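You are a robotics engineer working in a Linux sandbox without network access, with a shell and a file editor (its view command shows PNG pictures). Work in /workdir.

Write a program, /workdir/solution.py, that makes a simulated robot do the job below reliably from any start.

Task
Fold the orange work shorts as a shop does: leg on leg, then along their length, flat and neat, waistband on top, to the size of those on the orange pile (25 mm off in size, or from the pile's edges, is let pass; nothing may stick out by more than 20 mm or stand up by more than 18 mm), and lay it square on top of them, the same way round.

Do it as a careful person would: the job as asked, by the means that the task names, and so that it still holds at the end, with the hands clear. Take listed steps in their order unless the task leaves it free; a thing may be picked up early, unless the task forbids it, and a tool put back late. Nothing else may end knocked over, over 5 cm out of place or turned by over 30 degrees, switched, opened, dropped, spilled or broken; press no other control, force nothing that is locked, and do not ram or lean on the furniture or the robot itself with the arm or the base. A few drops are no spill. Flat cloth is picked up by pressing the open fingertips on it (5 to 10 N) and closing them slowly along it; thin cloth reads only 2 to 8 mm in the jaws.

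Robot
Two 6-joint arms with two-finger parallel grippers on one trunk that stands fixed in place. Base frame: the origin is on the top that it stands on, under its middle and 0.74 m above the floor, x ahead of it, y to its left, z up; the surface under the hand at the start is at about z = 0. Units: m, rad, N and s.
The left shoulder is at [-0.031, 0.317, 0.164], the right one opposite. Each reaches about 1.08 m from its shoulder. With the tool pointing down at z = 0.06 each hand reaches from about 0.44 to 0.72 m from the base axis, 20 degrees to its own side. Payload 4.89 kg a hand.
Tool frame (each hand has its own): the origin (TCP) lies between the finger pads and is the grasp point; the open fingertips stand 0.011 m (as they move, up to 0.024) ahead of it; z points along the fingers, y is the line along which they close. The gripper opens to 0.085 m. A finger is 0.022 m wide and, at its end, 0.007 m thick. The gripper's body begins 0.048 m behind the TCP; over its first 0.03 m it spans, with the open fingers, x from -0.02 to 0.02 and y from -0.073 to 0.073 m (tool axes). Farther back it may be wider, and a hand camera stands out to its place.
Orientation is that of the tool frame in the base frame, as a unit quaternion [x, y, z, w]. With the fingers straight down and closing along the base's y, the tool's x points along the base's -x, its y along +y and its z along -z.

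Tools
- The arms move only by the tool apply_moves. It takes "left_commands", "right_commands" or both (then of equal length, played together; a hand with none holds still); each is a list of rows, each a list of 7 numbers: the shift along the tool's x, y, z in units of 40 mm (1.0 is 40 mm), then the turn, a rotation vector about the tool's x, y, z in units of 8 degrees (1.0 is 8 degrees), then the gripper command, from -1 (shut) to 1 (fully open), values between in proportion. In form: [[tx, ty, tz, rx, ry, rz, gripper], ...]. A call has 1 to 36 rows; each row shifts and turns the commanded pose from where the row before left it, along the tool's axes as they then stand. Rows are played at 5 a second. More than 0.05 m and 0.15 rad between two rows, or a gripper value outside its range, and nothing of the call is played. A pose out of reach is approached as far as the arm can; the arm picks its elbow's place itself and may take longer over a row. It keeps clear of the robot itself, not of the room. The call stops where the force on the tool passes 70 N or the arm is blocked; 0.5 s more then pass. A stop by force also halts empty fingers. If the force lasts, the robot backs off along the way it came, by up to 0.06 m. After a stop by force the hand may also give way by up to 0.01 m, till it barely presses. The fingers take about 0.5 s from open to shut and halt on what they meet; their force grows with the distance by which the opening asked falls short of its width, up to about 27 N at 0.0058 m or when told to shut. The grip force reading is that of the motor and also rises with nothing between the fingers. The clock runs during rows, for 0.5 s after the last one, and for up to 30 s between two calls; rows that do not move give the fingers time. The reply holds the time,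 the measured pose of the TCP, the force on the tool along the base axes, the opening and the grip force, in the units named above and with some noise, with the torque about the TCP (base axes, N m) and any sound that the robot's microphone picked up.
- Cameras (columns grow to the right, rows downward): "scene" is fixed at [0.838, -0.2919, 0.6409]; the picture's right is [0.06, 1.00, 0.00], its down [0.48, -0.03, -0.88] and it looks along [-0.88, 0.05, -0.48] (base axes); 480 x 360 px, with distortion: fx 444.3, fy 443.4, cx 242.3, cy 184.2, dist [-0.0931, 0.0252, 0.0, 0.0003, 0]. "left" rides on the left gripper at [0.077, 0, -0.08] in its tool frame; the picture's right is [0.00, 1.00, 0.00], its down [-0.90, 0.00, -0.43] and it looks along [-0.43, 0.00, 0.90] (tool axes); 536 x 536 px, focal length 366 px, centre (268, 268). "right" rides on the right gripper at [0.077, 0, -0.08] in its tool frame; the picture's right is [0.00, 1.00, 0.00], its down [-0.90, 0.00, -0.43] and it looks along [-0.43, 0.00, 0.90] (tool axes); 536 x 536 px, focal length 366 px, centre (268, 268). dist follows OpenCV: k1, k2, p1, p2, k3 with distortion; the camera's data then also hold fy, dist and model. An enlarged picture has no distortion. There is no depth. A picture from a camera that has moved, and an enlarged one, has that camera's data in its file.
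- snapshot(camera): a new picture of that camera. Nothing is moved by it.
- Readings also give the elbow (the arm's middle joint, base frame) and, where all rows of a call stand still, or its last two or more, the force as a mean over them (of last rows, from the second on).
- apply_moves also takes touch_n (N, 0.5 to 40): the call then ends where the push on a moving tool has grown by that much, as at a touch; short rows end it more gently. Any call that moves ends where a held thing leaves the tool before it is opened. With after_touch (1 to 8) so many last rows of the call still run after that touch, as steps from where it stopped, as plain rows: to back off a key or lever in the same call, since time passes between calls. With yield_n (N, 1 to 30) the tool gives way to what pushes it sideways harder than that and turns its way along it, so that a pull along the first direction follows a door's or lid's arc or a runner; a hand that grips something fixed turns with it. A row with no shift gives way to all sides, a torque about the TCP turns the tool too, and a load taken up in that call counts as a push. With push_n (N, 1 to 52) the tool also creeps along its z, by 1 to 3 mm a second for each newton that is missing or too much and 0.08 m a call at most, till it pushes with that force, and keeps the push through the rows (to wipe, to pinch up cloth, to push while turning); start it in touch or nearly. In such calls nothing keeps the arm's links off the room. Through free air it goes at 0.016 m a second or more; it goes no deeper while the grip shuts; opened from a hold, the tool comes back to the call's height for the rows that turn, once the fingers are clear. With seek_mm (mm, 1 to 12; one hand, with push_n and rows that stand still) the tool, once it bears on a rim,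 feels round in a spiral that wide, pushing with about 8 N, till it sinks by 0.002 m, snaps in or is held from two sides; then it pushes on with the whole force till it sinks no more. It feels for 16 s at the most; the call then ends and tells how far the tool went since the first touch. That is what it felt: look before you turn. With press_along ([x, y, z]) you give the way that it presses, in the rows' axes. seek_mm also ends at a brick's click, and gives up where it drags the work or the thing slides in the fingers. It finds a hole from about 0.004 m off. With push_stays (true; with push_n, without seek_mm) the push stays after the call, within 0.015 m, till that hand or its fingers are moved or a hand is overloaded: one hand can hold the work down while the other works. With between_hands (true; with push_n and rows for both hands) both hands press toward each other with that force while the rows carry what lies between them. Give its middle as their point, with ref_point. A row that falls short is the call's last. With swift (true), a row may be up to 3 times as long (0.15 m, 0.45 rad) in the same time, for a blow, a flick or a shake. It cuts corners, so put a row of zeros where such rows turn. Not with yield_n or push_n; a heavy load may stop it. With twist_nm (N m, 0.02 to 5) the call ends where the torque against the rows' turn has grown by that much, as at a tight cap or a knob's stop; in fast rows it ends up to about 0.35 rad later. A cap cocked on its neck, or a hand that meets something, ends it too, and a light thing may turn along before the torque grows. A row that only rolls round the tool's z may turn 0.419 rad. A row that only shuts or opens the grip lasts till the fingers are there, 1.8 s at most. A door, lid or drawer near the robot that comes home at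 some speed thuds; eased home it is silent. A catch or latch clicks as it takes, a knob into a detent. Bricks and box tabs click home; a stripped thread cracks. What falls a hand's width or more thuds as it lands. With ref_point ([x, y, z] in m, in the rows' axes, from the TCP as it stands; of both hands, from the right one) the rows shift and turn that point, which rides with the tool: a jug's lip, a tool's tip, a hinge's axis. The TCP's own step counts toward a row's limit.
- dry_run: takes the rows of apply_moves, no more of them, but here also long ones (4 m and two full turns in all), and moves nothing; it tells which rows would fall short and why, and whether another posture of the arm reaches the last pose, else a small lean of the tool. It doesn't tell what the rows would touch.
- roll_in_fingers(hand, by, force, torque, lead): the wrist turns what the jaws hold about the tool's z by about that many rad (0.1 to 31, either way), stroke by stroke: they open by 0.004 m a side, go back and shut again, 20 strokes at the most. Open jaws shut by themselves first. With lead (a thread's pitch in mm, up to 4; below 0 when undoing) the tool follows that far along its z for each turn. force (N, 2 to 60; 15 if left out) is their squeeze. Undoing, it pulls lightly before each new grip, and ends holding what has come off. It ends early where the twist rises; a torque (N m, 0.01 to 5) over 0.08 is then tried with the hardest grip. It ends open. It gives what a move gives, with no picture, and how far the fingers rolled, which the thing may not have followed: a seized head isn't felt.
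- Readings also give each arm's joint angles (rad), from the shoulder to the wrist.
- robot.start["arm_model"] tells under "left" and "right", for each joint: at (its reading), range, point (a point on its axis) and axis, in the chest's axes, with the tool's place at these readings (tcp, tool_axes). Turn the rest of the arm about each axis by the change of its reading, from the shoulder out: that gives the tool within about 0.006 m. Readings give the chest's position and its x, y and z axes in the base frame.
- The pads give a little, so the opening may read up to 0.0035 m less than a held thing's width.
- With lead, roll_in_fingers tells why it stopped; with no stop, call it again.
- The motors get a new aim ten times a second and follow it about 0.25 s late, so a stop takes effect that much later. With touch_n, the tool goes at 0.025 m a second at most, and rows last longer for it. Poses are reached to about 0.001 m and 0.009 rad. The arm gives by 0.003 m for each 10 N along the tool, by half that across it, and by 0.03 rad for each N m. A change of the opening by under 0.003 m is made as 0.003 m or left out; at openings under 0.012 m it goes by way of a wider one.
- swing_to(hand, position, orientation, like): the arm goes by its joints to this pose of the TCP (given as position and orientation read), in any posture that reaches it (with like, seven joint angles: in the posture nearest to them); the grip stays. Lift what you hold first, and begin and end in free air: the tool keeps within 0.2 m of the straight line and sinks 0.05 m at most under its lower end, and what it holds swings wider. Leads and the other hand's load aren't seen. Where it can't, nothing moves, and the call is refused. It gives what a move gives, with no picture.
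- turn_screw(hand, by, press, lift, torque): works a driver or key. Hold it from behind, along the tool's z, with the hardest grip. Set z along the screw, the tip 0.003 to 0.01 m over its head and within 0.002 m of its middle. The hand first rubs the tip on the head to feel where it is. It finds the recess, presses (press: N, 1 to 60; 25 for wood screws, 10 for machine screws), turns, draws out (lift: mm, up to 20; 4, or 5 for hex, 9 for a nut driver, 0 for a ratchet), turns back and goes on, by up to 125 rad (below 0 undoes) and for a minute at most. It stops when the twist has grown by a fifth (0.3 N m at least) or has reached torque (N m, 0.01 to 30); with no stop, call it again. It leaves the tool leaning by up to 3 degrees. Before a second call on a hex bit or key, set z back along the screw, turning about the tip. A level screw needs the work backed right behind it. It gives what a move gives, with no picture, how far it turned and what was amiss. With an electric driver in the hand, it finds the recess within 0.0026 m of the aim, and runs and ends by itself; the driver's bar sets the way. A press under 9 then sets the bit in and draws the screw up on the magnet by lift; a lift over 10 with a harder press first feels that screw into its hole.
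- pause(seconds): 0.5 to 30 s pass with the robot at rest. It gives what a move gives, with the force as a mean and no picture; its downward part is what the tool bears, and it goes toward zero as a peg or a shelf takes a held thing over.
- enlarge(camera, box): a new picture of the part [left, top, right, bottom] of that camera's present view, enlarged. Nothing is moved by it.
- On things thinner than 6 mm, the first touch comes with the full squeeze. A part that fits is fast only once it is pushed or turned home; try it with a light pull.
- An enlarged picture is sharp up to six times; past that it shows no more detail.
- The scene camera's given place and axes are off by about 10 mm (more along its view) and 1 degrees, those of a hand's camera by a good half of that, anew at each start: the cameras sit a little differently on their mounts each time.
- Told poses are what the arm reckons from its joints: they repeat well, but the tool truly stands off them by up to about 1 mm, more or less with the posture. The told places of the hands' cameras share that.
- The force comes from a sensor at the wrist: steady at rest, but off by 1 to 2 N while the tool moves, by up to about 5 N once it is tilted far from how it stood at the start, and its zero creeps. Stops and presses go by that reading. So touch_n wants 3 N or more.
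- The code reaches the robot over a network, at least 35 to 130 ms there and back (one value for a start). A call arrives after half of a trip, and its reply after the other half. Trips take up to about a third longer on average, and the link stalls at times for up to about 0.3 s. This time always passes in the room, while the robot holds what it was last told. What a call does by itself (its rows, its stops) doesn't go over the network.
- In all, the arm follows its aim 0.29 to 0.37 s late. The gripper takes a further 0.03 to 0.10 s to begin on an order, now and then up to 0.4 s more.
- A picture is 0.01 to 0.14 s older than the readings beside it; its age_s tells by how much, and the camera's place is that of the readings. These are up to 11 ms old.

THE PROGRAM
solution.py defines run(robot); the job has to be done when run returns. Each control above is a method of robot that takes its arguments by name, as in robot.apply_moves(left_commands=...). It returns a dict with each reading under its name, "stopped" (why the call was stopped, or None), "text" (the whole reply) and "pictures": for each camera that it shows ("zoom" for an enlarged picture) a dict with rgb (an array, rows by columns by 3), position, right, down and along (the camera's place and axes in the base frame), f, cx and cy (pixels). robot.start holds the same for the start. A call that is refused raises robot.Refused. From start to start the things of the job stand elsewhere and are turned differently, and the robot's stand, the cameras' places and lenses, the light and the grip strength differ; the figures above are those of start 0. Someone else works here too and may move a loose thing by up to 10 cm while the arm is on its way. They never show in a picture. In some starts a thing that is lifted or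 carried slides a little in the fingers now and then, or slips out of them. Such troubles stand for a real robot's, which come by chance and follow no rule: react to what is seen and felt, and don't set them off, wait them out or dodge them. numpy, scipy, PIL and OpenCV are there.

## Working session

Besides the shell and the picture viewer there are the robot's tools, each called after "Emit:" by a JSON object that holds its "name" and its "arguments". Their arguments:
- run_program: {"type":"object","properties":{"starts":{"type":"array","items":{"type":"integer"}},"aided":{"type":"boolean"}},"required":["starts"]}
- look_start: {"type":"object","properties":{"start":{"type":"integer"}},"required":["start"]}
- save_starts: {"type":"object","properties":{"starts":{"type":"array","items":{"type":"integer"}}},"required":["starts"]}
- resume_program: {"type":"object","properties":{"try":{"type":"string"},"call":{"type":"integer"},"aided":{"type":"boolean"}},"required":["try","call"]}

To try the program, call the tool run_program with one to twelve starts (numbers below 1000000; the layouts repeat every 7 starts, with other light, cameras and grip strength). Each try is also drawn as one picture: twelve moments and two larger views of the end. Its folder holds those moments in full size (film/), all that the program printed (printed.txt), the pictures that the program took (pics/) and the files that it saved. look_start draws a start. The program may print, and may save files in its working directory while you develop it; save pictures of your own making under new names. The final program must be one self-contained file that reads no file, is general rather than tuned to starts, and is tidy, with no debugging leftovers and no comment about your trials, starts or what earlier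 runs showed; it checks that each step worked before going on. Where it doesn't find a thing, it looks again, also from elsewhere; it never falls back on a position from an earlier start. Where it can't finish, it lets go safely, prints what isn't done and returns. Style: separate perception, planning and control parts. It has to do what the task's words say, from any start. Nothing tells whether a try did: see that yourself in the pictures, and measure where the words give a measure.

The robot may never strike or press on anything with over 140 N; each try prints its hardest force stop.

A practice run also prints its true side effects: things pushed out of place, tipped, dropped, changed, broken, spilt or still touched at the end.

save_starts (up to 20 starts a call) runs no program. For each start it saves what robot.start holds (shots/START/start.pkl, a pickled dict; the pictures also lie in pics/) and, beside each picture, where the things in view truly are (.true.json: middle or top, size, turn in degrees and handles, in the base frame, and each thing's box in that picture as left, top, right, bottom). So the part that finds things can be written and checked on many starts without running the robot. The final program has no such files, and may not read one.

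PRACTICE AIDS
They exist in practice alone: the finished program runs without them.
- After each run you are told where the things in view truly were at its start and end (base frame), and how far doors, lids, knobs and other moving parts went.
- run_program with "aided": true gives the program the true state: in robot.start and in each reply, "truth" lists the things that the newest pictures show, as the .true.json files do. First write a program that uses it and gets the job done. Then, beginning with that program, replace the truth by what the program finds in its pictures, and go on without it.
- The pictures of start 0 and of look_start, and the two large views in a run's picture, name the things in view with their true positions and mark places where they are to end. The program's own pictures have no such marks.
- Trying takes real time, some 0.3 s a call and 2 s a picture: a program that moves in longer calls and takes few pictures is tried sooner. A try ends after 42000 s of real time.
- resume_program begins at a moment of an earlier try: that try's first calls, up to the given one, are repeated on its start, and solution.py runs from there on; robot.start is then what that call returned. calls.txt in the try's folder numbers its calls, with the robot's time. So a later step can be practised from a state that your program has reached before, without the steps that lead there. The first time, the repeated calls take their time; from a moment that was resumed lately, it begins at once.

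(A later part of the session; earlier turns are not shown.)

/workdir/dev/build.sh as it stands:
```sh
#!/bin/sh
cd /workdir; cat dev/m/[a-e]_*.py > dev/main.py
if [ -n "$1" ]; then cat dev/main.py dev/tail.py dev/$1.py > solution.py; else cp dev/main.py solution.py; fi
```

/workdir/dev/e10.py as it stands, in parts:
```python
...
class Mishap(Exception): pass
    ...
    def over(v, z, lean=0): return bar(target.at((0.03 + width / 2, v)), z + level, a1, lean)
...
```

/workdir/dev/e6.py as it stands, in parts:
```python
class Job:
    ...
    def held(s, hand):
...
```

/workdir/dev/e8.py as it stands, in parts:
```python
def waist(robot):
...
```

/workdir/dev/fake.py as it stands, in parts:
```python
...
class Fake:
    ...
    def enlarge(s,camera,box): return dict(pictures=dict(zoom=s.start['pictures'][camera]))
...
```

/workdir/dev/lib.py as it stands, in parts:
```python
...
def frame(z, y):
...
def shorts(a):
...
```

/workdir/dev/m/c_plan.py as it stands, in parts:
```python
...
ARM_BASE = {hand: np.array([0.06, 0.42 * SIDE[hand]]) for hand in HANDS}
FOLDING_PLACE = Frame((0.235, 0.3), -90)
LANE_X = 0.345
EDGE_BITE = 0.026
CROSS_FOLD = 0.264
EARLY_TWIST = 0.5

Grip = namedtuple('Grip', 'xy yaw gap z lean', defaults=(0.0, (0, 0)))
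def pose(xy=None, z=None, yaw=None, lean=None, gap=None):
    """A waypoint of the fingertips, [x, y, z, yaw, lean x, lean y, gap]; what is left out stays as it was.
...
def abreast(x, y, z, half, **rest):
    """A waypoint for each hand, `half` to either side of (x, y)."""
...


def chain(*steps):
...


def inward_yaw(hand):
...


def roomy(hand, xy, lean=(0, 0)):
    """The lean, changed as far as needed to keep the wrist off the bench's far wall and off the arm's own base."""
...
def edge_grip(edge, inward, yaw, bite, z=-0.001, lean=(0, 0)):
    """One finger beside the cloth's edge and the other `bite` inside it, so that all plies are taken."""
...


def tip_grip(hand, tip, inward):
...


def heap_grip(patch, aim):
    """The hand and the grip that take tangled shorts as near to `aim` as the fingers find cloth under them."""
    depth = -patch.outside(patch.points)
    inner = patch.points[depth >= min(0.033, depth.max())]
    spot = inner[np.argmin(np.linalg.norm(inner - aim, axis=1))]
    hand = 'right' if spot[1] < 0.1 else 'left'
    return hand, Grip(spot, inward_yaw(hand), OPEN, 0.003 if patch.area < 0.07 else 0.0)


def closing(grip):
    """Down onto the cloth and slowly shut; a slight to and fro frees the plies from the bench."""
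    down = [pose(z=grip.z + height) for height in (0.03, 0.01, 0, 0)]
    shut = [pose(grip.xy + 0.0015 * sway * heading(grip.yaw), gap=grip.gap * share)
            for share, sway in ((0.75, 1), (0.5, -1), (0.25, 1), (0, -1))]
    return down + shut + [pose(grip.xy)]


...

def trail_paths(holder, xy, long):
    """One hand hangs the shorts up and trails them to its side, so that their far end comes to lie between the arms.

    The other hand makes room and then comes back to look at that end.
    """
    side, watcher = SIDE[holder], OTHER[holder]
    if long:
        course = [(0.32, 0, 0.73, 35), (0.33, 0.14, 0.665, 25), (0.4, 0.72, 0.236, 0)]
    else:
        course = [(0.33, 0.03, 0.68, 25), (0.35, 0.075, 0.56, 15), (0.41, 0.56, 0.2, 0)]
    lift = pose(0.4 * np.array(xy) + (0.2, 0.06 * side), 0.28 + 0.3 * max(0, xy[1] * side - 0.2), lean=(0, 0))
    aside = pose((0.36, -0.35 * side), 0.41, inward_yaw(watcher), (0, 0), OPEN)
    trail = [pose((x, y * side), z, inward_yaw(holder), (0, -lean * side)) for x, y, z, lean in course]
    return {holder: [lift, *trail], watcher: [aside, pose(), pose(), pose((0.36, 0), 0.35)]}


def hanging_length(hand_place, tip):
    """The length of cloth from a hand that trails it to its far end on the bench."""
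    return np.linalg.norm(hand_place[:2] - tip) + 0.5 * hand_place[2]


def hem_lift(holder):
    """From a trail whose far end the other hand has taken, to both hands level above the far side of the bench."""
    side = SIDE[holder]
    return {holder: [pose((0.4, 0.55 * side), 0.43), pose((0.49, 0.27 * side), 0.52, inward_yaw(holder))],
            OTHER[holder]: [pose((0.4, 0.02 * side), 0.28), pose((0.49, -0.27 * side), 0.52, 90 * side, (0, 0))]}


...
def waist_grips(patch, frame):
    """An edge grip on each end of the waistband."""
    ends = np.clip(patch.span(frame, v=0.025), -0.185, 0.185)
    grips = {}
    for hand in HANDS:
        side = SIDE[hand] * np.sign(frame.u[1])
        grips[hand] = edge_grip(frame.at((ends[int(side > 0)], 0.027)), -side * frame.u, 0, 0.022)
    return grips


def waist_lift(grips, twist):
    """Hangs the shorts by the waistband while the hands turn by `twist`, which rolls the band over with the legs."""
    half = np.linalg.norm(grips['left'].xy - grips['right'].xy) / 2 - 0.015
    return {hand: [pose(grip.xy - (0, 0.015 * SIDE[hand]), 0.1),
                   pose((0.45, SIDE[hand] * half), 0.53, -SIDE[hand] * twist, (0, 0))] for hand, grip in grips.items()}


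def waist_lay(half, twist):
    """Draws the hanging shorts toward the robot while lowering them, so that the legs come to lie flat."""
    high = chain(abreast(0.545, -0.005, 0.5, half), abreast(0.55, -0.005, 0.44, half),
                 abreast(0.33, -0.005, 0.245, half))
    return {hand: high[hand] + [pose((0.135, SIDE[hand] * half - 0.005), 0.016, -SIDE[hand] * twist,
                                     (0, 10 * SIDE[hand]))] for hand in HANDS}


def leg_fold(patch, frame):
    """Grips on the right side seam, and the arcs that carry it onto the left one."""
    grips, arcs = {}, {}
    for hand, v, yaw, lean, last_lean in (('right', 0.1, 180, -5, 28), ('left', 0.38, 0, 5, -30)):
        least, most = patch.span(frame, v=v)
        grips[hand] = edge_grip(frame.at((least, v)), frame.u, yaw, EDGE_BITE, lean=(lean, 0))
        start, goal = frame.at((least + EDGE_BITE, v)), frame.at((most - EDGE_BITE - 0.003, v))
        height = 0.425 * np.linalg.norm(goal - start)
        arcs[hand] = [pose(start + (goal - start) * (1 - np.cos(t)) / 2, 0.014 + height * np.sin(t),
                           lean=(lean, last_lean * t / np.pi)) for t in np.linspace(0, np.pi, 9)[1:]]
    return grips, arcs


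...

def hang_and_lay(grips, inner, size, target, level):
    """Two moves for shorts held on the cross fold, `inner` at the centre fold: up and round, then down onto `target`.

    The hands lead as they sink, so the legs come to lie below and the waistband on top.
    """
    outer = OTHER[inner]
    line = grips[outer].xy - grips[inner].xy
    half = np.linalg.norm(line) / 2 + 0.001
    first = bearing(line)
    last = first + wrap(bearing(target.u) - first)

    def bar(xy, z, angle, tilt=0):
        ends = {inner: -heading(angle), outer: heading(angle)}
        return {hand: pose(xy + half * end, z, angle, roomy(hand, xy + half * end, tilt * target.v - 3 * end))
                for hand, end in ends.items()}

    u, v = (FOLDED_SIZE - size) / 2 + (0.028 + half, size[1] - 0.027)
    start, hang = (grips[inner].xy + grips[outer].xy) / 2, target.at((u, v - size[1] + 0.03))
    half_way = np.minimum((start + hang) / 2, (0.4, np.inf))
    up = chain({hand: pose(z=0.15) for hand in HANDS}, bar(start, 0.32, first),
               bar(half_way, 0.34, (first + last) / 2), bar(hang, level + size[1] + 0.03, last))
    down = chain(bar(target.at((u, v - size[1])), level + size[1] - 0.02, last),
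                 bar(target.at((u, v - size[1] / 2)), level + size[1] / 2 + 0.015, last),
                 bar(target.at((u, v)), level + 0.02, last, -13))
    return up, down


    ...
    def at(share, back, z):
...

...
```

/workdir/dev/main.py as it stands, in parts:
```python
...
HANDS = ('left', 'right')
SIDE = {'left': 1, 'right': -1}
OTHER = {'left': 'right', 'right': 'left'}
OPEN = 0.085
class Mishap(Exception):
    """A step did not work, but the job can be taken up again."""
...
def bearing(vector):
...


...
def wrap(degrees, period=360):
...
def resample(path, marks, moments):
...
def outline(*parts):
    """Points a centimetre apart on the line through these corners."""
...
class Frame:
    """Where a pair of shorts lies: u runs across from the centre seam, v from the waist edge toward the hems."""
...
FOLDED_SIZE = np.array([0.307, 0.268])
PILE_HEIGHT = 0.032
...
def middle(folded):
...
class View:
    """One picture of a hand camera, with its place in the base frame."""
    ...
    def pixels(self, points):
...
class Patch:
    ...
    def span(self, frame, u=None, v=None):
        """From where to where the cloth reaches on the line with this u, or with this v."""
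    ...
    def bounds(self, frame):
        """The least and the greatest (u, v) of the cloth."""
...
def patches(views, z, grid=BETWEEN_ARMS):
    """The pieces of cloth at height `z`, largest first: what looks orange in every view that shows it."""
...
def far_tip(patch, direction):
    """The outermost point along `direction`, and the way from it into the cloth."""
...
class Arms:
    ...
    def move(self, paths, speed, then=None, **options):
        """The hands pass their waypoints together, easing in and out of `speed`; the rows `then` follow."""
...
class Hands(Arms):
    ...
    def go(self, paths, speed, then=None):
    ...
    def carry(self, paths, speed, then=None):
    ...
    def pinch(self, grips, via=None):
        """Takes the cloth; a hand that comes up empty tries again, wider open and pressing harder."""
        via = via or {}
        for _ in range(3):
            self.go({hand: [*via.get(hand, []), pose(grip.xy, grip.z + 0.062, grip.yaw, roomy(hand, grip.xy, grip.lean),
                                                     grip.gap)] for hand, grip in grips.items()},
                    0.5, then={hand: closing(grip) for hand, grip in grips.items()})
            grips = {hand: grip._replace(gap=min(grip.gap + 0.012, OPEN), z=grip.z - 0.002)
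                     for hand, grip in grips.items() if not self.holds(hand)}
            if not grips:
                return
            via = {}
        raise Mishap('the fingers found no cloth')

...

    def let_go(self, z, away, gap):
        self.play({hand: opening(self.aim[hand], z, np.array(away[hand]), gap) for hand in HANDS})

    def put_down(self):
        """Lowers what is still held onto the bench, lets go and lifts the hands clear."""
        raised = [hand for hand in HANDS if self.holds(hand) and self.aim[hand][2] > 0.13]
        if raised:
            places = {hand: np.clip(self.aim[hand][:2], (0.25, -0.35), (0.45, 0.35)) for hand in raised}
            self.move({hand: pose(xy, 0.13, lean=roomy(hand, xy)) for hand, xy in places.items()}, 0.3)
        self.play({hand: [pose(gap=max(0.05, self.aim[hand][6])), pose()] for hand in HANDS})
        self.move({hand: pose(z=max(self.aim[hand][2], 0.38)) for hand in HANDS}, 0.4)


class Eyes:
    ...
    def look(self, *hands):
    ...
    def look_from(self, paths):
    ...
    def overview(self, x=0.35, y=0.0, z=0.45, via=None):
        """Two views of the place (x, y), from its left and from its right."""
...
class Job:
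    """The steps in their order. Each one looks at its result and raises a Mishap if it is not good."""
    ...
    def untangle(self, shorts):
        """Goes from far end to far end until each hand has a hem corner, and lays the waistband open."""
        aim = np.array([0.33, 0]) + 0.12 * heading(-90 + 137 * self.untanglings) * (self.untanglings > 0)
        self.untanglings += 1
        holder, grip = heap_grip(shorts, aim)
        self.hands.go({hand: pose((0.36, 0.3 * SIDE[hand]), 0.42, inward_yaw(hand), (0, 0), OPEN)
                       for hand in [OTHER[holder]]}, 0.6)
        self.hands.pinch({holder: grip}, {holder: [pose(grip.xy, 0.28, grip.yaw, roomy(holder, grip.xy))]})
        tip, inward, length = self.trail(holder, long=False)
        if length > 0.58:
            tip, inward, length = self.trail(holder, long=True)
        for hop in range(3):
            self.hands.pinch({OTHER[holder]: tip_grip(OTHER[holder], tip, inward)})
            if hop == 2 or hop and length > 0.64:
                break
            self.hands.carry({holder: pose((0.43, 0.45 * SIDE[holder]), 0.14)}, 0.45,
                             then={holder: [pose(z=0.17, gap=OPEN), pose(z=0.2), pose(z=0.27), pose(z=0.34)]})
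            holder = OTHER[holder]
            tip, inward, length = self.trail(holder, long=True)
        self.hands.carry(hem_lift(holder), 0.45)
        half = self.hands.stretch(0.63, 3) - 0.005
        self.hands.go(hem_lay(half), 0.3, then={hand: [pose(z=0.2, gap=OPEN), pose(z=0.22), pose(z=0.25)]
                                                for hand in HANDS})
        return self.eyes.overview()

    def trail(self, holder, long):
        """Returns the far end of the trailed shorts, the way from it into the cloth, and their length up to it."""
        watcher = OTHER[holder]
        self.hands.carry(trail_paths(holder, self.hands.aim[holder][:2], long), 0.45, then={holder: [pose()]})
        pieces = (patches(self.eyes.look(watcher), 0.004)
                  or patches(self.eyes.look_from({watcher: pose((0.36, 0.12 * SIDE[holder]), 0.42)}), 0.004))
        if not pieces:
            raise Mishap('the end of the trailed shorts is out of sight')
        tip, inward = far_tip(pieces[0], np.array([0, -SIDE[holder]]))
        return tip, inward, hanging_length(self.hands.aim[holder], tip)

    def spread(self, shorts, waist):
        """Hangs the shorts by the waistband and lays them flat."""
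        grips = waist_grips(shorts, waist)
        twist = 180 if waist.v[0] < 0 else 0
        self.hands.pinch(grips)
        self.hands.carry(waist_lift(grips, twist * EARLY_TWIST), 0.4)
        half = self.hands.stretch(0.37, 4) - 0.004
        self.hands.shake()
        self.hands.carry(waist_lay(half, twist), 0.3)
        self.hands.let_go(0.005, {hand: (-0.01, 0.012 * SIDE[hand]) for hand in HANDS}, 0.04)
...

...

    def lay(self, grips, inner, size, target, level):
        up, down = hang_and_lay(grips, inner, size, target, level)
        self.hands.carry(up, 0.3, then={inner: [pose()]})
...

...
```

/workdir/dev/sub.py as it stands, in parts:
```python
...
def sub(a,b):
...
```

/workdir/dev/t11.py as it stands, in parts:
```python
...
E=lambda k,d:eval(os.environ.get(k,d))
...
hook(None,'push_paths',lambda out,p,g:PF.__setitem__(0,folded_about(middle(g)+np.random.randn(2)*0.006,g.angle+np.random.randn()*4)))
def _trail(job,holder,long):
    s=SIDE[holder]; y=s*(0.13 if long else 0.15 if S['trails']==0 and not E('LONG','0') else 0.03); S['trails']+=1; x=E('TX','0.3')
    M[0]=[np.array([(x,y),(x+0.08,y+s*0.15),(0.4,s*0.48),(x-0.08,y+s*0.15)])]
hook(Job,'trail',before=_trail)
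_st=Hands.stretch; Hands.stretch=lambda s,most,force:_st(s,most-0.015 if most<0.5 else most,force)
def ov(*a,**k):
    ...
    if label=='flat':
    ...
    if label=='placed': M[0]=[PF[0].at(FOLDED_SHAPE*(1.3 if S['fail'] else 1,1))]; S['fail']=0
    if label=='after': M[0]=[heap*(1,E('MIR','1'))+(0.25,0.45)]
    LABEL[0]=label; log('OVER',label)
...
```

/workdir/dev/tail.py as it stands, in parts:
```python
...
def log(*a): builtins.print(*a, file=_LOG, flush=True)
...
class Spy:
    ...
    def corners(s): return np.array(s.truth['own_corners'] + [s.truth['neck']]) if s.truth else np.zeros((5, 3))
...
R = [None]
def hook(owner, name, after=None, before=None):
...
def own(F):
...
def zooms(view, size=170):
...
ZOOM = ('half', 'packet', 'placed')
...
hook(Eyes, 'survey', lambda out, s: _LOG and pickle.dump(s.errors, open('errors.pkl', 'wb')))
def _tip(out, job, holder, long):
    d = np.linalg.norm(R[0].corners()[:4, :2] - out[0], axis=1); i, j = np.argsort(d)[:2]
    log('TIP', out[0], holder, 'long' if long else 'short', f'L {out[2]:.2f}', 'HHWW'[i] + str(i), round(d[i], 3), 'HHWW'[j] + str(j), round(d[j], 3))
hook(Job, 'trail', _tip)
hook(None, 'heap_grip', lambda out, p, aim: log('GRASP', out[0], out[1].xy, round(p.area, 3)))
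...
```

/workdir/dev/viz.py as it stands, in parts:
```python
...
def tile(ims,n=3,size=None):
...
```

View /workdir/pics/a.png

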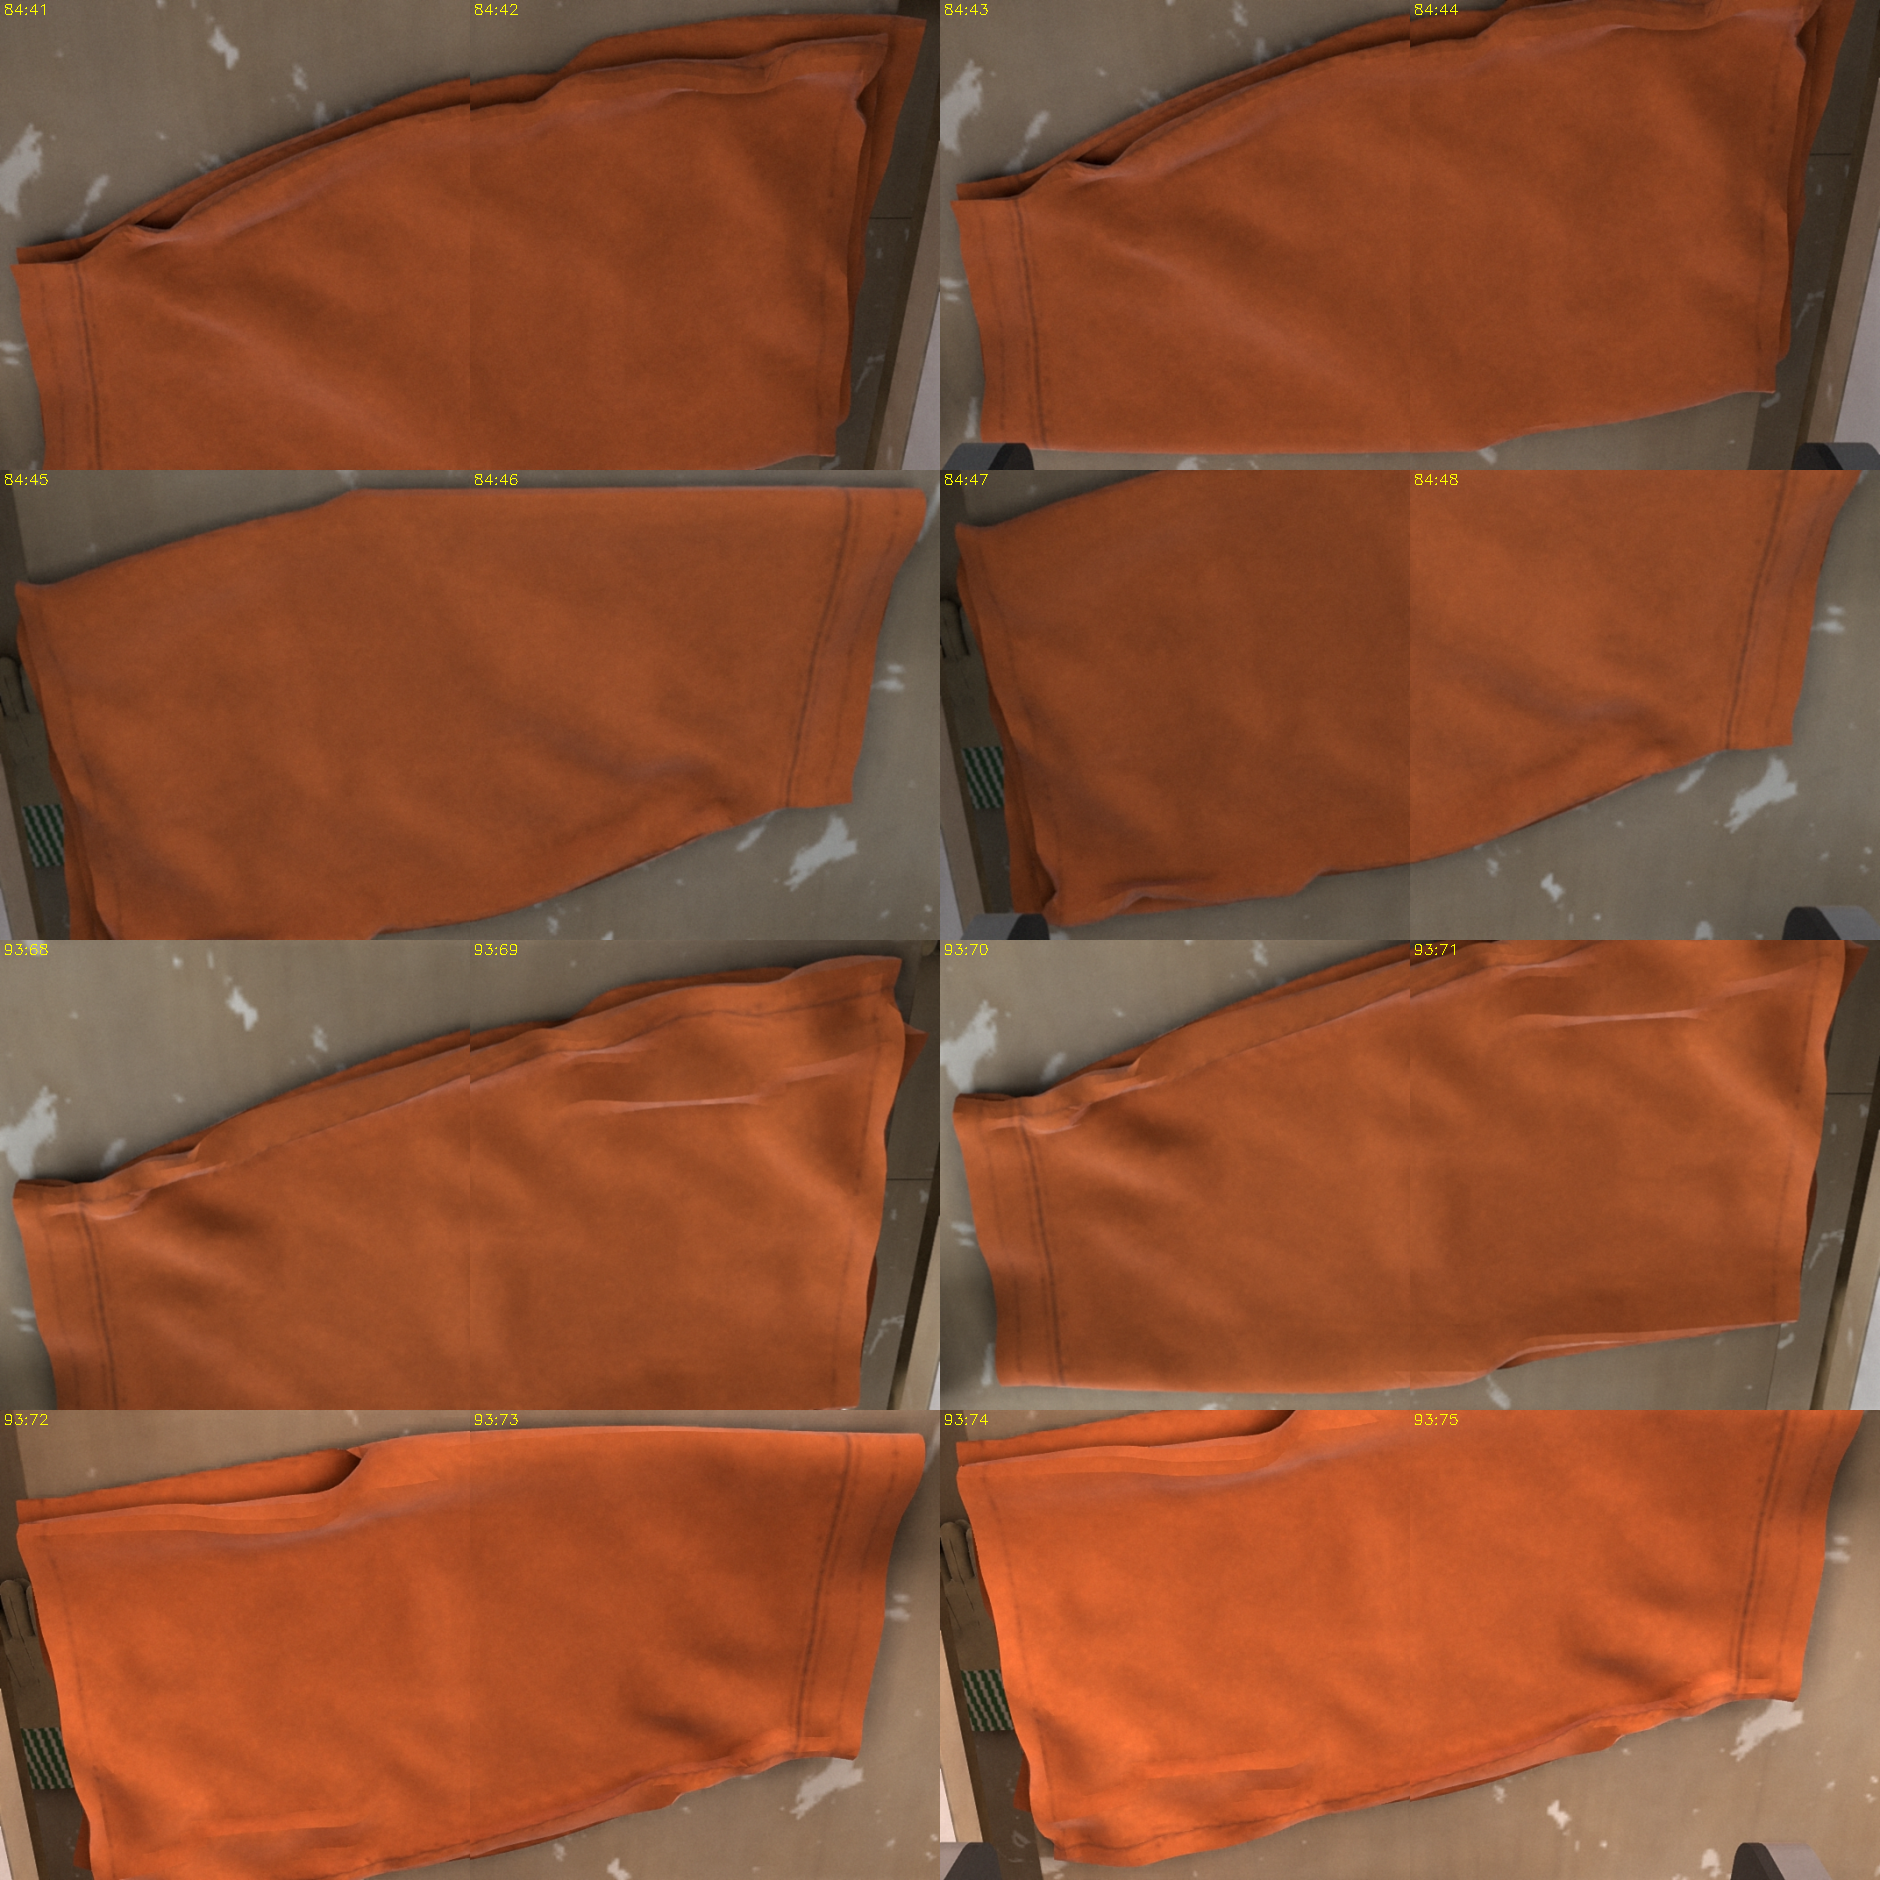

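```bash
cd /workdir; cat dev/sub.py; python3 - <<'EOF'
exec(open('/workdir/dev/sub.py').read())
sub('''def trail_paths(holder, xy, long):
    """One hand hangs the shorts up and trails them to its side, so that their far end comes to lie between the arms.

    The other hand makes room and then comes back to look at that end.
    """
    side, watcher = SIDE[holder], OTHER[holder]
    if long:
        course = [(0.32, 0, 0.73, 35), (0.33, 0.14, 0.665, 25), (0.4, 0.72, 0.236, 0)]
    else:
        course = [(0.33, 0.03, 0.68, 25), (0.35, 0.075, 0.56, 15), (0.41, 0.56, 0.2, 0)]
''','''def trail_paths(holder, xy, length):
    """One hand hangs up shorts of about this length and trails them to its side, their far end between the arms.

    The other hand makes room and then comes back to look at that end.
    """
    side, watcher = SIDE[holder], OTHER[holder]
    course = resample(np.reshape(list(TRAILS.values()), (3, -1)), list(TRAILS), [length]).reshape(3, 4)
''')
sub('''EARLY_TWIST = 0.5
''','''HEM_TO_HEM = 0.7
HANG_YAW = 0

# For a hanging length: x, y (toward the hand's own side), z and lean of the hand as it hangs, touches down and ends.
TRAILS = {0.3: [(0.35, 0.03, 0.46, 0), (0.36, 0.06, 0.35, 0), (0.41, 0.37, 0.14, 0)],
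          0.52: [(0.33, 0.03, 0.68, 25), (0.35, 0.075, 0.56, 15), (0.41, 0.56, 0.2, 0)],
          HEM_TO_HEM: [(0.32, 0, 0.73, 35), (0.33, 0.14, 0.665, 25), (0.4, 0.72, 0.236, 0)]}
''')
sub('''    hand = 'right' if spot[1] < 0.1 else 'left'
''','''    hand = 'right' if spot[1] < 0.2 else 'left'
''')
sub('''def hanging_length(''','''def aside(hand):
    return pose((0.36, 0.35 * SIDE[hand]), 0.41, inward_yaw(hand), (0, 0), OPEN)


def hanging_length(''')
sub('''    aside = pose((0.36, -0.35 * side), 0.41, inward_yaw(watcher), (0, 0), OPEN)
''','')
sub('''watcher: [aside, pose(), pose(), pose((0.36, 0), 0.35)]}''','''watcher: [aside(watcher), pose(), pose(), pose((0.36, 0), 0.35)]}''')
sub('''        self.hands.go({hand: pose((0.36, 0.3 * SIDE[hand]), 0.42, inward_yaw(hand), (0, 0), OPEN)
                       for hand in [OTHER[holder]]}, 0.6)
''','''        self.hands.go({OTHER[holder]: aside(OTHER[holder])}, 0.6)
''')
sub('''        tip, inward, length = self.trail(holder, long=False)
        if length > 0.58:
            tip, inward, length = self.trail(holder, long=True)
        for hop in range(3):
            self.hands.pinch({OTHER[holder]: tip_grip(OTHER[holder], tip, inward)})
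            if hop == 2 or hop and length > 0.64:
                break
            self.hands.carry({holder: pose((0.43, 0.45 * SIDE[holder]), 0.14)}, 0.45,
                             then={holder: [pose(z=0.17, gap=OPEN), pose(z=0.2), pose(z=0.27), pose(z=0.34)]})
            holder = OTHER[holder]
            tip, inward, length = self.trail(holder, long=True)
''','''        grip, length = self.trail(holder, 0.52)
        for hop in range(3):
            if hop and length > HEM_TO_HEM - 0.02:
                break
            lower, leave = trail_end(holder, self.hands.aim[holder])
            self.hands.go({holder: lower}, 0.45, then={holder: leave})
            holder = OTHER[holder]
            self.hands.pinch({holder: grip})
            grip, length = self.trail(holder, HEM_TO_HEM)
        self.hands.pinch({OTHER[holder]: grip})
''')
sub('''    def trail(self, holder, long):
        """Returns the far end of the trailed shorts, the way from it into the cloth, and their length up to it."""
        watcher = OTHER[holder]
        self.hands.carry(trail_paths(holder, self.hands.aim[holder][:2], long), 0.45, then={holder: [pose()]})
        pieces = (patches(self.eyes.look(watcher), 0.004)
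                  or patches(self.eyes.look_from({watcher: pose((0.36, 0.12 * SIDE[holder]), 0.42)}), 0.004))
        if not pieces:
            raise Mishap('the end of the trailed shorts is out of sight')
        tip, inward = far_tip(pieces[0], np.array([0, -SIDE[holder]]))
        return tip, inward, hanging_length(self.hands.aim[holder], tip)
''','''    def trail(self, holder, guess):
        """Returns the other hand's grip on the far end of the trailed shorts, and their length up to it."""
        watcher, side = OTHER[holder], SIDE[holder]
        for _ in range(3):
            self.hands.carry(trail_paths(holder, self.hands.aim[holder][:2], guess), 0.45, then={holder: [pose()]})
            pieces = (patches(self.eyes.look(watcher), 0.004)
                      or patches(self.eyes.look_from({watcher: pose((0.36, 0.12 * side), 0.42)}), 0.004))
            if not pieces:
                raise Mishap('the end of the trailed shorts is out of sight')
            tip, inward = far_tip(pieces[0], np.array([0, -side]))
            length = hanging_length(self.hands.aim[holder], tip)
            if tip[1] * side > 0.25:
                guess = length
            elif length > guess + 0.06 and guess < HEM_TO_HEM:
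                guess = HEM_TO_HEM
            else:
                return tip_grip(watcher, tip, inward), length
        raise Mishap('the end of the trailed shorts is out of reach')
''')
sub('''def hem_lift(holder):''','''def trail_end(holder, held):
    """Where the hand that trails the shorts lowers them, clear of the bench's edge, and how it then leaves them."""
    side = SIDE[holder]
    return (pose((0.43, min(0.45, held[1] * side) * side), 0.14),
            [pose(z=0.17, gap=OPEN), pose(z=0.2), pose(z=0.27), pose((0.43, 0.46 * side), 0.34)])


def hem_lift(holder):''')
sub('''        grips[hand] = edge_grip(frame.at((ends[int(side > 0)], 0.027)), -side * frame.u, 0, 0.022)
    return grips


def waist_lift(grips, twist):
    """Hangs the shorts by the waistband while the hands turn by `twist`, which rolls the band over with the legs."""
    half = np.linalg.norm(grips['left'].xy - grips['right'].xy) / 2 - 0.015
    return {hand: [pose(grip.xy - (0, 0.015 * SIDE[hand]), 0.1),
                   pose((0.45, SIDE[hand] * half), 0.53, -SIDE[hand] * twist, (0, 0))] for hand, grip in grips.items()}


def waist_lay(half, twist):
    """Draws the hanging shorts toward the robot while lowering them, so that the legs come to lie flat."""
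''','''        yaw = 0 if frame.v[0] < 0 else -180 * SIDE[hand]
        grips[hand] = waist_grip(frame.at((ends[int(side > 0)], 0.027)), -side * frame.u, yaw)
    return grips


def waist_grip(end, inward, yaw):
    return edge_grip(end, inward, yaw, 0.022, z=0)


def waist_lift(grips):
    """Hangs the shorts by the waistband, its ends bent toward the side that will lie below."""
    half = np.linalg.norm(grips['left'].xy - grips['right'].xy) / 2 - 0.015
    return {hand: [pose(grip.xy - (0, 0.015 * SIDE[hand]), 0.1),
                   pose((0.45, SIDE[hand] * half), 0.53, -SIDE[hand] * HANG_YAW, (0, 0))]
            for hand, grip in grips.items()}


def waist_lay(half):
    """Draws the hanging shorts toward the robot while lowering them; at last the hands roll the band over."""
''')
sub("0.016, -SIDE[hand] * twist,","0.016, -SIDE[hand] * 180,")
sub('''        twist = 180 if waist.v[0] < 0 else 0
        self.hands.pinch(grips)
        self.hands.carry(waist_lift(grips, twist * EARLY_TWIST), 0.4)
''','''        self.hands.pinch(grips)
        self.hands.carry(waist_lift(grips), 0.4)
''')
sub("waist_lay(half, twist), 0.3)","waist_lay(half), 0.3)")
sub('''            self.go({hand: [*via.get(hand, []), pose(grip.xy, grip.z + 0.062, grip.yaw, roomy(hand, grip.xy, grip.lean),
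                                                     grip.gap)] for hand, grip in grips.items()},
                    0.5, then={hand: closing(grip) for hand, grip in grips.items()})
''','''            trouble = self.move({hand: [*via.get(hand, []), above(hand, grip)] for hand, grip in grips.items()}, 0.5,
                                then={hand: closing(grip) for hand, grip in grips.items()})
            if any(np.linalg.norm(self.aim[hand][:3] - (*grip.xy, grip.z)) > 0.012 for hand, grip in grips.items()):
                raise Mishap(trouble)
''')
sub('''def closing(grip):''','''def above(hand, grip):
    return pose(grip.xy, grip.z + 0.062, grip.yaw, roomy(hand, grip.xy, grip.lean), grip.gap)


def closing(grip):''')
sub('''        if raised:
            places = {hand: np.clip(self.aim[hand][:2], (0.25, -0.35), (0.45, 0.35)) for hand in raised}
''','''        if len(raised) == 1:
            idle = OTHER[raised[0]]
            self.move({idle: [pose(z=max(self.aim[idle][2], 0.2), gap=OPEN), aside(idle)]}, 0.4)
        if raised:
            places = {hand: np.clip(self.aim[hand][:2], (0.25, -0.3), (0.45, 0.3)) for hand in raised}
''')
EOF
grep -n "def hang_and_lay" -A28 dev/m/c_plan.py | tail -12
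```

```text
import glob
def sub(a,b):
    hits=[f for f in glob.glob('/workdir/dev/m/*.py') if a in open(f).read()]
    assert len(hits)==1 and open(hits[0]).read().count(a)==1,(hits,a)
    s=open(hits[0]).read(); open(hits[0],'w').write(s.replace(a,b))
207-    start, hang = (grips[inner].xy + grips[outer].xy) / 2, target.at((u, v - size[1] + 0.03))
208-    half_way = np.minimum((start + hang) / 2, (0.4, np.inf))
209-    up = chain({hand: pose(z=0.15) for hand in HANDS}, bar(start, 0.32, first),
210-               bar(half_way, 0.34, (first + last) / 2), bar(hang, level + size[1] + 0.03, last))
211-    down = chain(bar(target.at((u, v - size[1])), level + size[1] - 0.02, last),
212-                 bar(target.at((u, v - size[1] / 2)), level + size[1] / 2 + 0.015, last),
213-                 bar(target.at((u, v)), level + 0.02, last, -13))
214-    return up, down
215-
216-
217-def parking_place(packet):
218-    """Where the pile is to stand for the laying: beside the folded shorts and in reach of both hands."""
```

```bash
cd /workdir; python3 - <<'EOF'
exec(open('/workdir/dev/sub.py').read())
sub("def hang_and_lay(grips, inner, size, target, level):","def hang_and_lay(grips, inner, size, target, level, drag):")
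sub("target.at((u, v - size[1] + 0.03))","target.at((u, v - size[1] - drag + 0.03))")
sub("down = chain(bar(target.at((u, v - size[1])), level","down = chain(bar(target.at((u, v - size[1] - drag)), level")
sub('''    def lay(self, grips, inner, size, target, level):
        up, down = hang_and_lay(grips, inner, size, target, level)''','''    def lay(self, grips, inner, size, target, level):
        up, down = hang_and_lay(grips, inner, size, target, level, DRAG * (level == 0))''')
sub("HANG_YAW = 0\n","HANG_YAW = 0\nDRAG = 0.05\n")
sub("FOLDING_PLACE = Frame((0.235, 0.3), -90)","FOLDING_PLACE = Frame((0.235, 0.28), -90)")
sub("frame.at((most - EDGE_BITE - 0.003, v))","frame.at((most - EDGE_BITE + 0.006, v))")
sub('''def parking_place(packet):''','''def pats(hand, corners, z):
    """Presses the cloth flat along the line through these corners, with both fingertips on that line."""
    line = outline(corners)
    count = int(np.ceil(len(line) / 5.4))
    path = []
    for i in ((np.arange(count) + 0.5) * (len(line) - 1) / count).astype(int):
        along = bearing(line[min(i + 2, len(line) - 1)] - line[max(i - 1, 0)])
        yaw = inward_yaw(hand) / 2 + wrap(along + 90 - inward_yaw(hand) / 2, 180)
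        path += [pose(line[i], z + 0.045, yaw, roomy(hand, line[i]), 0.02), pose(z=z + 0.012), pose(z=z), pose(),
                 pose(z=z + 0.045)]
    return path


def parking_place(packet):''')
sub('''    def let_go(self, z, away, gap):''','''    def pat(self, paths):
        self.go({hand: [path[0] + pose((0, 0), 0.06, 0, (0, 0), 0), path[0]] for hand, path in paths.items()}, 0.5,
                then=paths)

    def let_go(self, z, away, gap):''')
s=open('/workdir/dev/tail.py').read()
s=s.replace('''def _tip(out, job, holder, long):
    d = np.linalg.norm(R[0].corners()[:4, :2] - out[0], axis=1); i, j = np.argsort(d)[:2]
    log('TIP', out[0], holder, 'long' if long else 'short', f'L {out[2]:.2f}', 'HHWW'[i] + str(i), round(d[i], 3), 'HHWW'[j] + str(j), round(d[j], 3))
hook(Job, 'trail', _tip)''','''def _tip(out, held, tip):
    d = np.linalg.norm(R[0].corners()[:4, :2] - tip, axis=1); i, j = np.argsort(d)[:2]
    log('TIP', tip, 'from', held[:3], f'L {out:.2f}', 'HHWW'[i] + str(i), round(d[i], 3), 'HHWW'[j] + str(j), round(d[j], 3))
hook(None, 'hanging_length', _tip)''')
open('/workdir/dev/tail.py','w').write(s)
EOF
cat > dev/v18.py <<'EOF'
def state(job, label, F):
    log('OVER', label); job.eyes.look('left', 'right'); C = R[0].corners(); log('STATE', label, 'WC', np.linalg.norm(C[2:4, :2] - C[4, :2], axis=1), own(F))
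def scene_zoom(xy, label, z=0.04):
    p = R[0].start['pictures']['scene']; v = View(p, 'left', 0); c = v.pixels(np.r_[xy, z]); box = np.r_[c - (90, 67), c + (90, 67)].round().astype(int)
    box += np.tile(np.clip(-box[:2], 0, None) - np.clip(box[2:] - (480, 360), 0, None), 2)
    log('SCENE', label); R[0].enlarge(camera='scene', box=box.tolist())
def variant(k):
    global PATIENCE, HANG_YAW, DRAG, waist_grip, lying_flat, ZOOM
    PATIENCE = 135; ZOOM = ('half', 'packet', 'placed')
    if k % 2:
        waist_grip = lambda end, inward, yaw: Grip(end + 0.03 * inward, yaw + wrap(bearing(inward) + 90 - yaw, 180), 0.04, 0.0)
        HANG_YAW = 90 * (k % 4 == 3)
    DRAG = 0.05 * (k >= 4)
    early = k in (2, 3, 4, 5, 8, 9)
    _flat = lying_flat
    def lying_flat(p): F, e = _flat(p); return F, e - 0.012
    def before_legs(job, shorts, flat):
        ends = shorts.span(flat, v=0.025); state(job, 'flat0', flat)
        for h in HANDS:
            v = job.eyes.look(h)[0]; c = v.pixels(np.r_[flat.at((ends[int(h == 'right')], 0.03)), 0.01]); c = np.clip(c, 46, 490).round().astype(int)
            R[0].enlarge(camera=h, box=[*(c - 45).tolist(), *(c + 45).tolist()])
        if early:
            job.hands.pat({h: pats(h, flat.at([(u, -0.002), (u, 0.044)]), 0.0) for h, u in (('left', ends[1] - 0.009), ('right', ends[0] + 0.009))})
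            job.eyes.overview(0.32, via=chain(abreast(0.2, 0, 0.25, 0.17))); state(job, 'flat1', flat)
    hook(Job, 'fold_legs', before=before_legs)
    def before_across(job, shorts, F):
        if early:
            job.hands.go({'left': pose((0.3, 0.4), 0.35, -90)}, 0.5)
            job.hands.pat({'right': pats('right', F.at([(0.007, 0.004), (0.007, 0.05)]), 0.001)})
            job.hands.go({'right': [pose(z=0.2), pose((0.33, -0.15), 0.35, 90)]}, 0.5)
            job.hands.pat({'left': pats('left', F.at([(0.17, 0.0), (0.172, 0.04), (0.2, 0.09), (0.228, 0.15)]), 0.001)})
            job.eyes.overview(0.35, 0.13, via={'left': [pose(z=0.25)], 'right': [pose()]}); state(job, 'half1', F)
    hook(Job, 'fold_across', before=before_across)
    def finish(job):
        P = job.pile; z = PILE_HEIGHT + 0.004; H = job.hands; C = P.own(R[0].corners()[:, :2])
        def seen(label):
            job.eyes.overview(0.38, middle(P)[1], via={hand: [pose(z=max(0.25, H.aim[hand][2]))] for hand in HANDS}); state(job, label, P); scene_zoom(P.at((0.15, 0.05)), label)
        scene_zoom(P.at((0.15, 0.05)), 'placed'); u, v = C[3]
        H.go({'left': aside('left')}, 0.6)
        H.pat({'right': pats('right', P.at([(u + 0.005, v), (u + 0.007, v + 0.045)]), z)}); seen('pat_end')
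        H.go({'left': aside('left')}, 0.6)
        H.pat({'right': pats('right', P.at([(u + 0.012, v + 0.045), (0.23, 0.16), (0.255, 0.25)]), z)}); seen('pat_hip')
        box = P.own(np.array(R[0].truth['corners'])[:, :2]); top = np.sort(box[:, 1])[2:].mean()
        H.go({'right': pose((0.4, -0.5), 0.4)}, 0.6)
        H.pat({'left': pats('left', P.at([(0.008, top), (0.27, top)]), z)}); seen('pat_fold')
        H.go({'right': pose((0.4, -0.5), 0.4)}, 0.6)
        H.pat({'left': pats('left', P.at([(C[4, 0] + 0.004, C[4, 1]), (0.012, top)]), z)}); seen('pat_centre')
        for v in job.eyes.look(*HANDS): zooms(v)
    _stack = Job.stack
    def stack(job, *a):
        try: _stack(job, *a)
        except Mishap as e:
            if 'square' not in str(e): raise
            log('SAY not square')
        job.stacked = True; finish(job)
    Job.stack = stack
    Job.return_pile = lambda job: None
    global folded_to_size, legs_aligned
    _a, _b = folded_to_size, legs_aligned
    folded_to_size = lambda p, F: _a(p, F) or np.all(np.abs(np.diff(p.bounds(F), axis=0) - FOLDED_SIZE) < 0.05)
    legs_aligned = lambda p, F: _b(p, F) or abs(p.span(F, v=0.28)[1] - 0.275) < 0.05
EOF
dev/build.sh v18; cat dev/fake.py | head -60
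```

```text
"""Kinematic stand-in for the robot: checks reach and clearance of a script without cloth."""
import sys,pickle,numpy as np,cv2
exec(open('/workdir/dev/lib.py').read()); exec(open('/workdir/dev/kin.py').read())
class Fake:
    class Refused(Exception): pass
    def __init__(s,start=0,reading=None):
        s.start=pickle.load(open(f'/workdir/shots/{start}/start.pkl','rb')); s.ch={h:Chain(s.start,h) for h in('left','right')}
        if reading: s.start.update(reading)
        s.q={h:joints(s.start,h) for h in s.ch}; s.state=dict(s.start); s.t=0; s.truth=None
    def apply_moves(s,left_commands=None,right_commands=None,**kw):
        cmd={h:c for h,c in(('left',left_commands),('right',right_commands)) if c}; n=len(next(iter(cmd.values())))
        pose={h:s.ch[h].fk(s.q[h])[:2] for h in cmd}; worst={}
        for k in range(n):
            for h in cmd:
                r=np.array(cmd[h][k]); p,R=pose[h]; lim=3 if kw.get('swift') else 1
                assert np.linalg.norm(r[:3])*0.04<=0.05*lim and (np.linalg.norm(r[3:6])*np.radians(8)<=0.15*lim or np.abs(r[:5]).max()<1e-3),r
                pose[h]=(p+R@r[:3]*0.04,R@Rot.from_rotvec(r[3:6]*np.radians(8)).as_matrix())
                q,e=s.ch[h].ik(*pose[h],s.q[h]); dq=np.abs(q-s.q[h]).max(); s.q[h]=q
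                B=s.ch[h].balls(q); g=room_gap(B); g['reach']=-e if e>0.002 else 1; g['self']=self_gap(B); g['dq']=0.35-dq if dq>0.35 else 1; g['sing']=abs(np.sin(q[4]))*0.15
                for a,b in g.items(): worst[h[0]+'.'+a]=min(worst.get(h[0]+'.'+a,(9,0)),(round(float(b),3),k))
                s.state[h+'_finger_gap']=round(0.0425*(r[6]+1),4)
            worst['pair']=min(worst.get('pair',(9,0)),(round(float(pair_gap(*(s.ch[h].balls(s.q[h]) for h in s.ch))),3),k))
        bad={k:v for k,v in worst.items() if v[0]<0.02}
        for h in s.ch:
            p,R=s.ch[h].fk(s.q[h])[:2]; s.state[h+'_position']=p.round(4).tolist(); s.state[h+'_orientation']=Rot.from_matrix(R).as_quat().tolist()
            s.state[h+'_joint angles']=np.insert(s.q[h],2,0).round(3).tolist()
        print('   q',*(s.q[h].round(2) for h in cmd),'  !!!! '+str(bad) if bad else '')
        s.t+=n*0.2+0.5; s.state['time']=s.t; s.state['truth']=s.truth
        return dict(s.state)
    def snapshot(s,camera): return dict(s.start)
    def enlarge(s,camera,box): return dict(pictures=dict(zoom=s.start['pictures'][camera]))
    def pause(s,seconds): s.t+=seconds; return dict(s.state)
```

```bash
cd /workdir; python3 - <<'EOF'
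s=open('/workdir/dev/t11.py').read()
s=s.replace("    if label=='after'","    if label=='placed': z=lambda p:np.c_[PF[0].at(p),np.zeros(len(p))].tolist(); R[0].truth=dict(own_corners=z([(0.29,0.1),(0.3,0.06),(0.18,0),(0.17,0)]),neck=z([(0,0)])[0],corners=z([(0,0),(0,0.26),(0.27,0.26),(0.3,0.06)]),top_z=0)\n    if label=='after'")
s=s.replace("def _trail(job,holder,long):\n    s=SIDE[holder]; y=s*(0.13 if long else 0.15 if S['trails']==0 and not E('LONG','0') else 0.03); S['trails']+=1; x=E('TX','0.3')","def _trail(out,holder,xy,guess):\n    s=SIDE[holder]; e=out[holder][-1]; LS=E('LS','[0.5]'); L=LS[S['trails']] if S['trails']<len(LS) else 0.705; y=s*max(0.03,abs(e[1])+0.5*e[2]-L); S['trails']+=1; x=E('TX','0.3')")
s=s.replace("hook(Job,'trail',before=_trail)","hook(None,'trail_paths',_trail)")
open('/workdir/dev/t11.py','w').write(s)
EOF
for k in 0 3 4 5; do echo "== $k"; ST=$k RELAY=$((k>3)) python3 dev/t11.py 2>&1 | grep -E '!!!!|^(SAY|CRASH|Taking|Not|The)|Error|line' | cut -c1-220; done; echo == short;  ST=0 LS="[0.3,0.3,0.45,0.45,0.65]" TX=0.41 python3 dev/t11.py 2>&1 | grep -E '!!!!|^(SAY|CRASH|Taking|Not|The|TIP)|Error|line' | cut -c1-220
```

```text
== 0
  !!!! {'pair': (-0.059, 28)} ['stack', 'finish', 'pat']
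  !!!! {'pair': (-0.026, 0)} ['seen', 'overview', 'look_from']
The shorts lie folded on the pile.
== 3
  !!!! {'r.bracket': (-0.025, 7)} ['before_across', 'pat']
  !!!! {'pair': (-0.057, 28)} ['stack', 'finish', 'pat']
  !!!! {'pair': (-0.02, 0)} ['seen', 'overview', 'look_from']
The shorts lie folded on the pile.
== 4
  !!!! {'r.bracket': (-0.025, 7)} ['before_across', 'pat']
  !!!! {'pair': (-0.047, 28)} ['stack', 'finish', 'pat']
  !!!! {'pair': (-0.017, 0)} ['seen', 'overview', 'look_from']
The shorts lie folded on the pile.
== 5
  !!!! {'r.bracket': (-0.025, 7)} ['before_across', 'pat']
  !!!! {'pair': (-0.059, 28)} ['stack', 'finish', 'pat']
  !!!! {'pair': (-0.03, 0)} ['seen', 'overview', 'look_from']
The shorts lie folded on the pile.
== short
TIP [ 0.41  -0.361] from [ 0.41 -0.56  0.2 ] L 0.30 H0 0.547 H1 0.547
TIP [ 0.41  -0.141] from [ 0.41 -0.37  0.14] L 0.30 H0 0.434 H1 0.434
TIP [0.41 0.39] from [0.4   0.72  0.236] L 0.45 H0 0.566 H1 0.566
TIP [0.41 0.14] from [0.41  0.498 0.181] L 0.45 H0 0.433 H1 0.433
TIP [ 0.41  -0.189] from [ 0.4   -0.72   0.236] L 0.65 H0 0.452 H1 0.452
TIP [0.41  0.134] from [0.4   0.72  0.236] L 0.70 H0 0.431 H1 0.431
  !!!! {'pair': (-0.053, 28)} ['stack', 'finish', 'pat']
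  !!!! {'pair': (-0.02, 0)} ['seen', 'overview', 'look_from']
The shorts lie folded on the pile.
```

```bash
cd /workdir; python3 - <<'EOF'
s=open('/workdir/dev/v18.py').read()
s=s.replace("job.hands.pat({'right': pats('right', F.at([(0.007, 0.004), (0.007, 0.05)]), 0.001)})","p = pats('right', F.at([(0.007, 0.004), (0.007, 0.05)]), -0.001); p[0][3:6] = (0, -28, 0); p[0][0] -= 0.008; p[0][6] = 0.001; job.hands.pat({'right': p})")
s=s.replace("""        H.go({'right': pose((0.4, -0.5), 0.4)}, 0.6)
        H.pat({'left': pats('left', P.at([(0.008, top), (0.27, top)]), z)}); seen('pat_fold')""","""        H.go({'left': aside('left')}, 0.6)
        H.pat({'right': pats('right', P.at([(0.27, top), (0.113, top)]), z)})
        H.go({'right': [pose(z=0.2), pose((0.4, -0.5), 0.4)]}, 0.6)
        H.pat({'left': pats('left', P.at([(0.11, top), (0.005, top)]), z)}); seen('pat_fold')""")
open('/workdir/dev/v18.py','w').write(s)
EOF
dev/build.sh v18; for k in 3 4; do echo "== $k"; WHO=1 ST=$k python3 dev/t11.py 2>&1 | grep -E '!!!!|^(SAY|CRASH|Taking|Not|The)|Error|line|who' | cut -c1-220; done
```

```text
== 3
  !!!! {'r.bracket': (0.013, 9)} ['before_across', 'pat']
  !!!! {'l.wall': (0.01, 3)} ['stack', 'finish', 'pat']
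The shorts lie folded on the pile.
== 4
  !!!! {'r.bracket': (0.013, 9)} ['before_across', 'pat']
The shorts lie folded on the pile.
```

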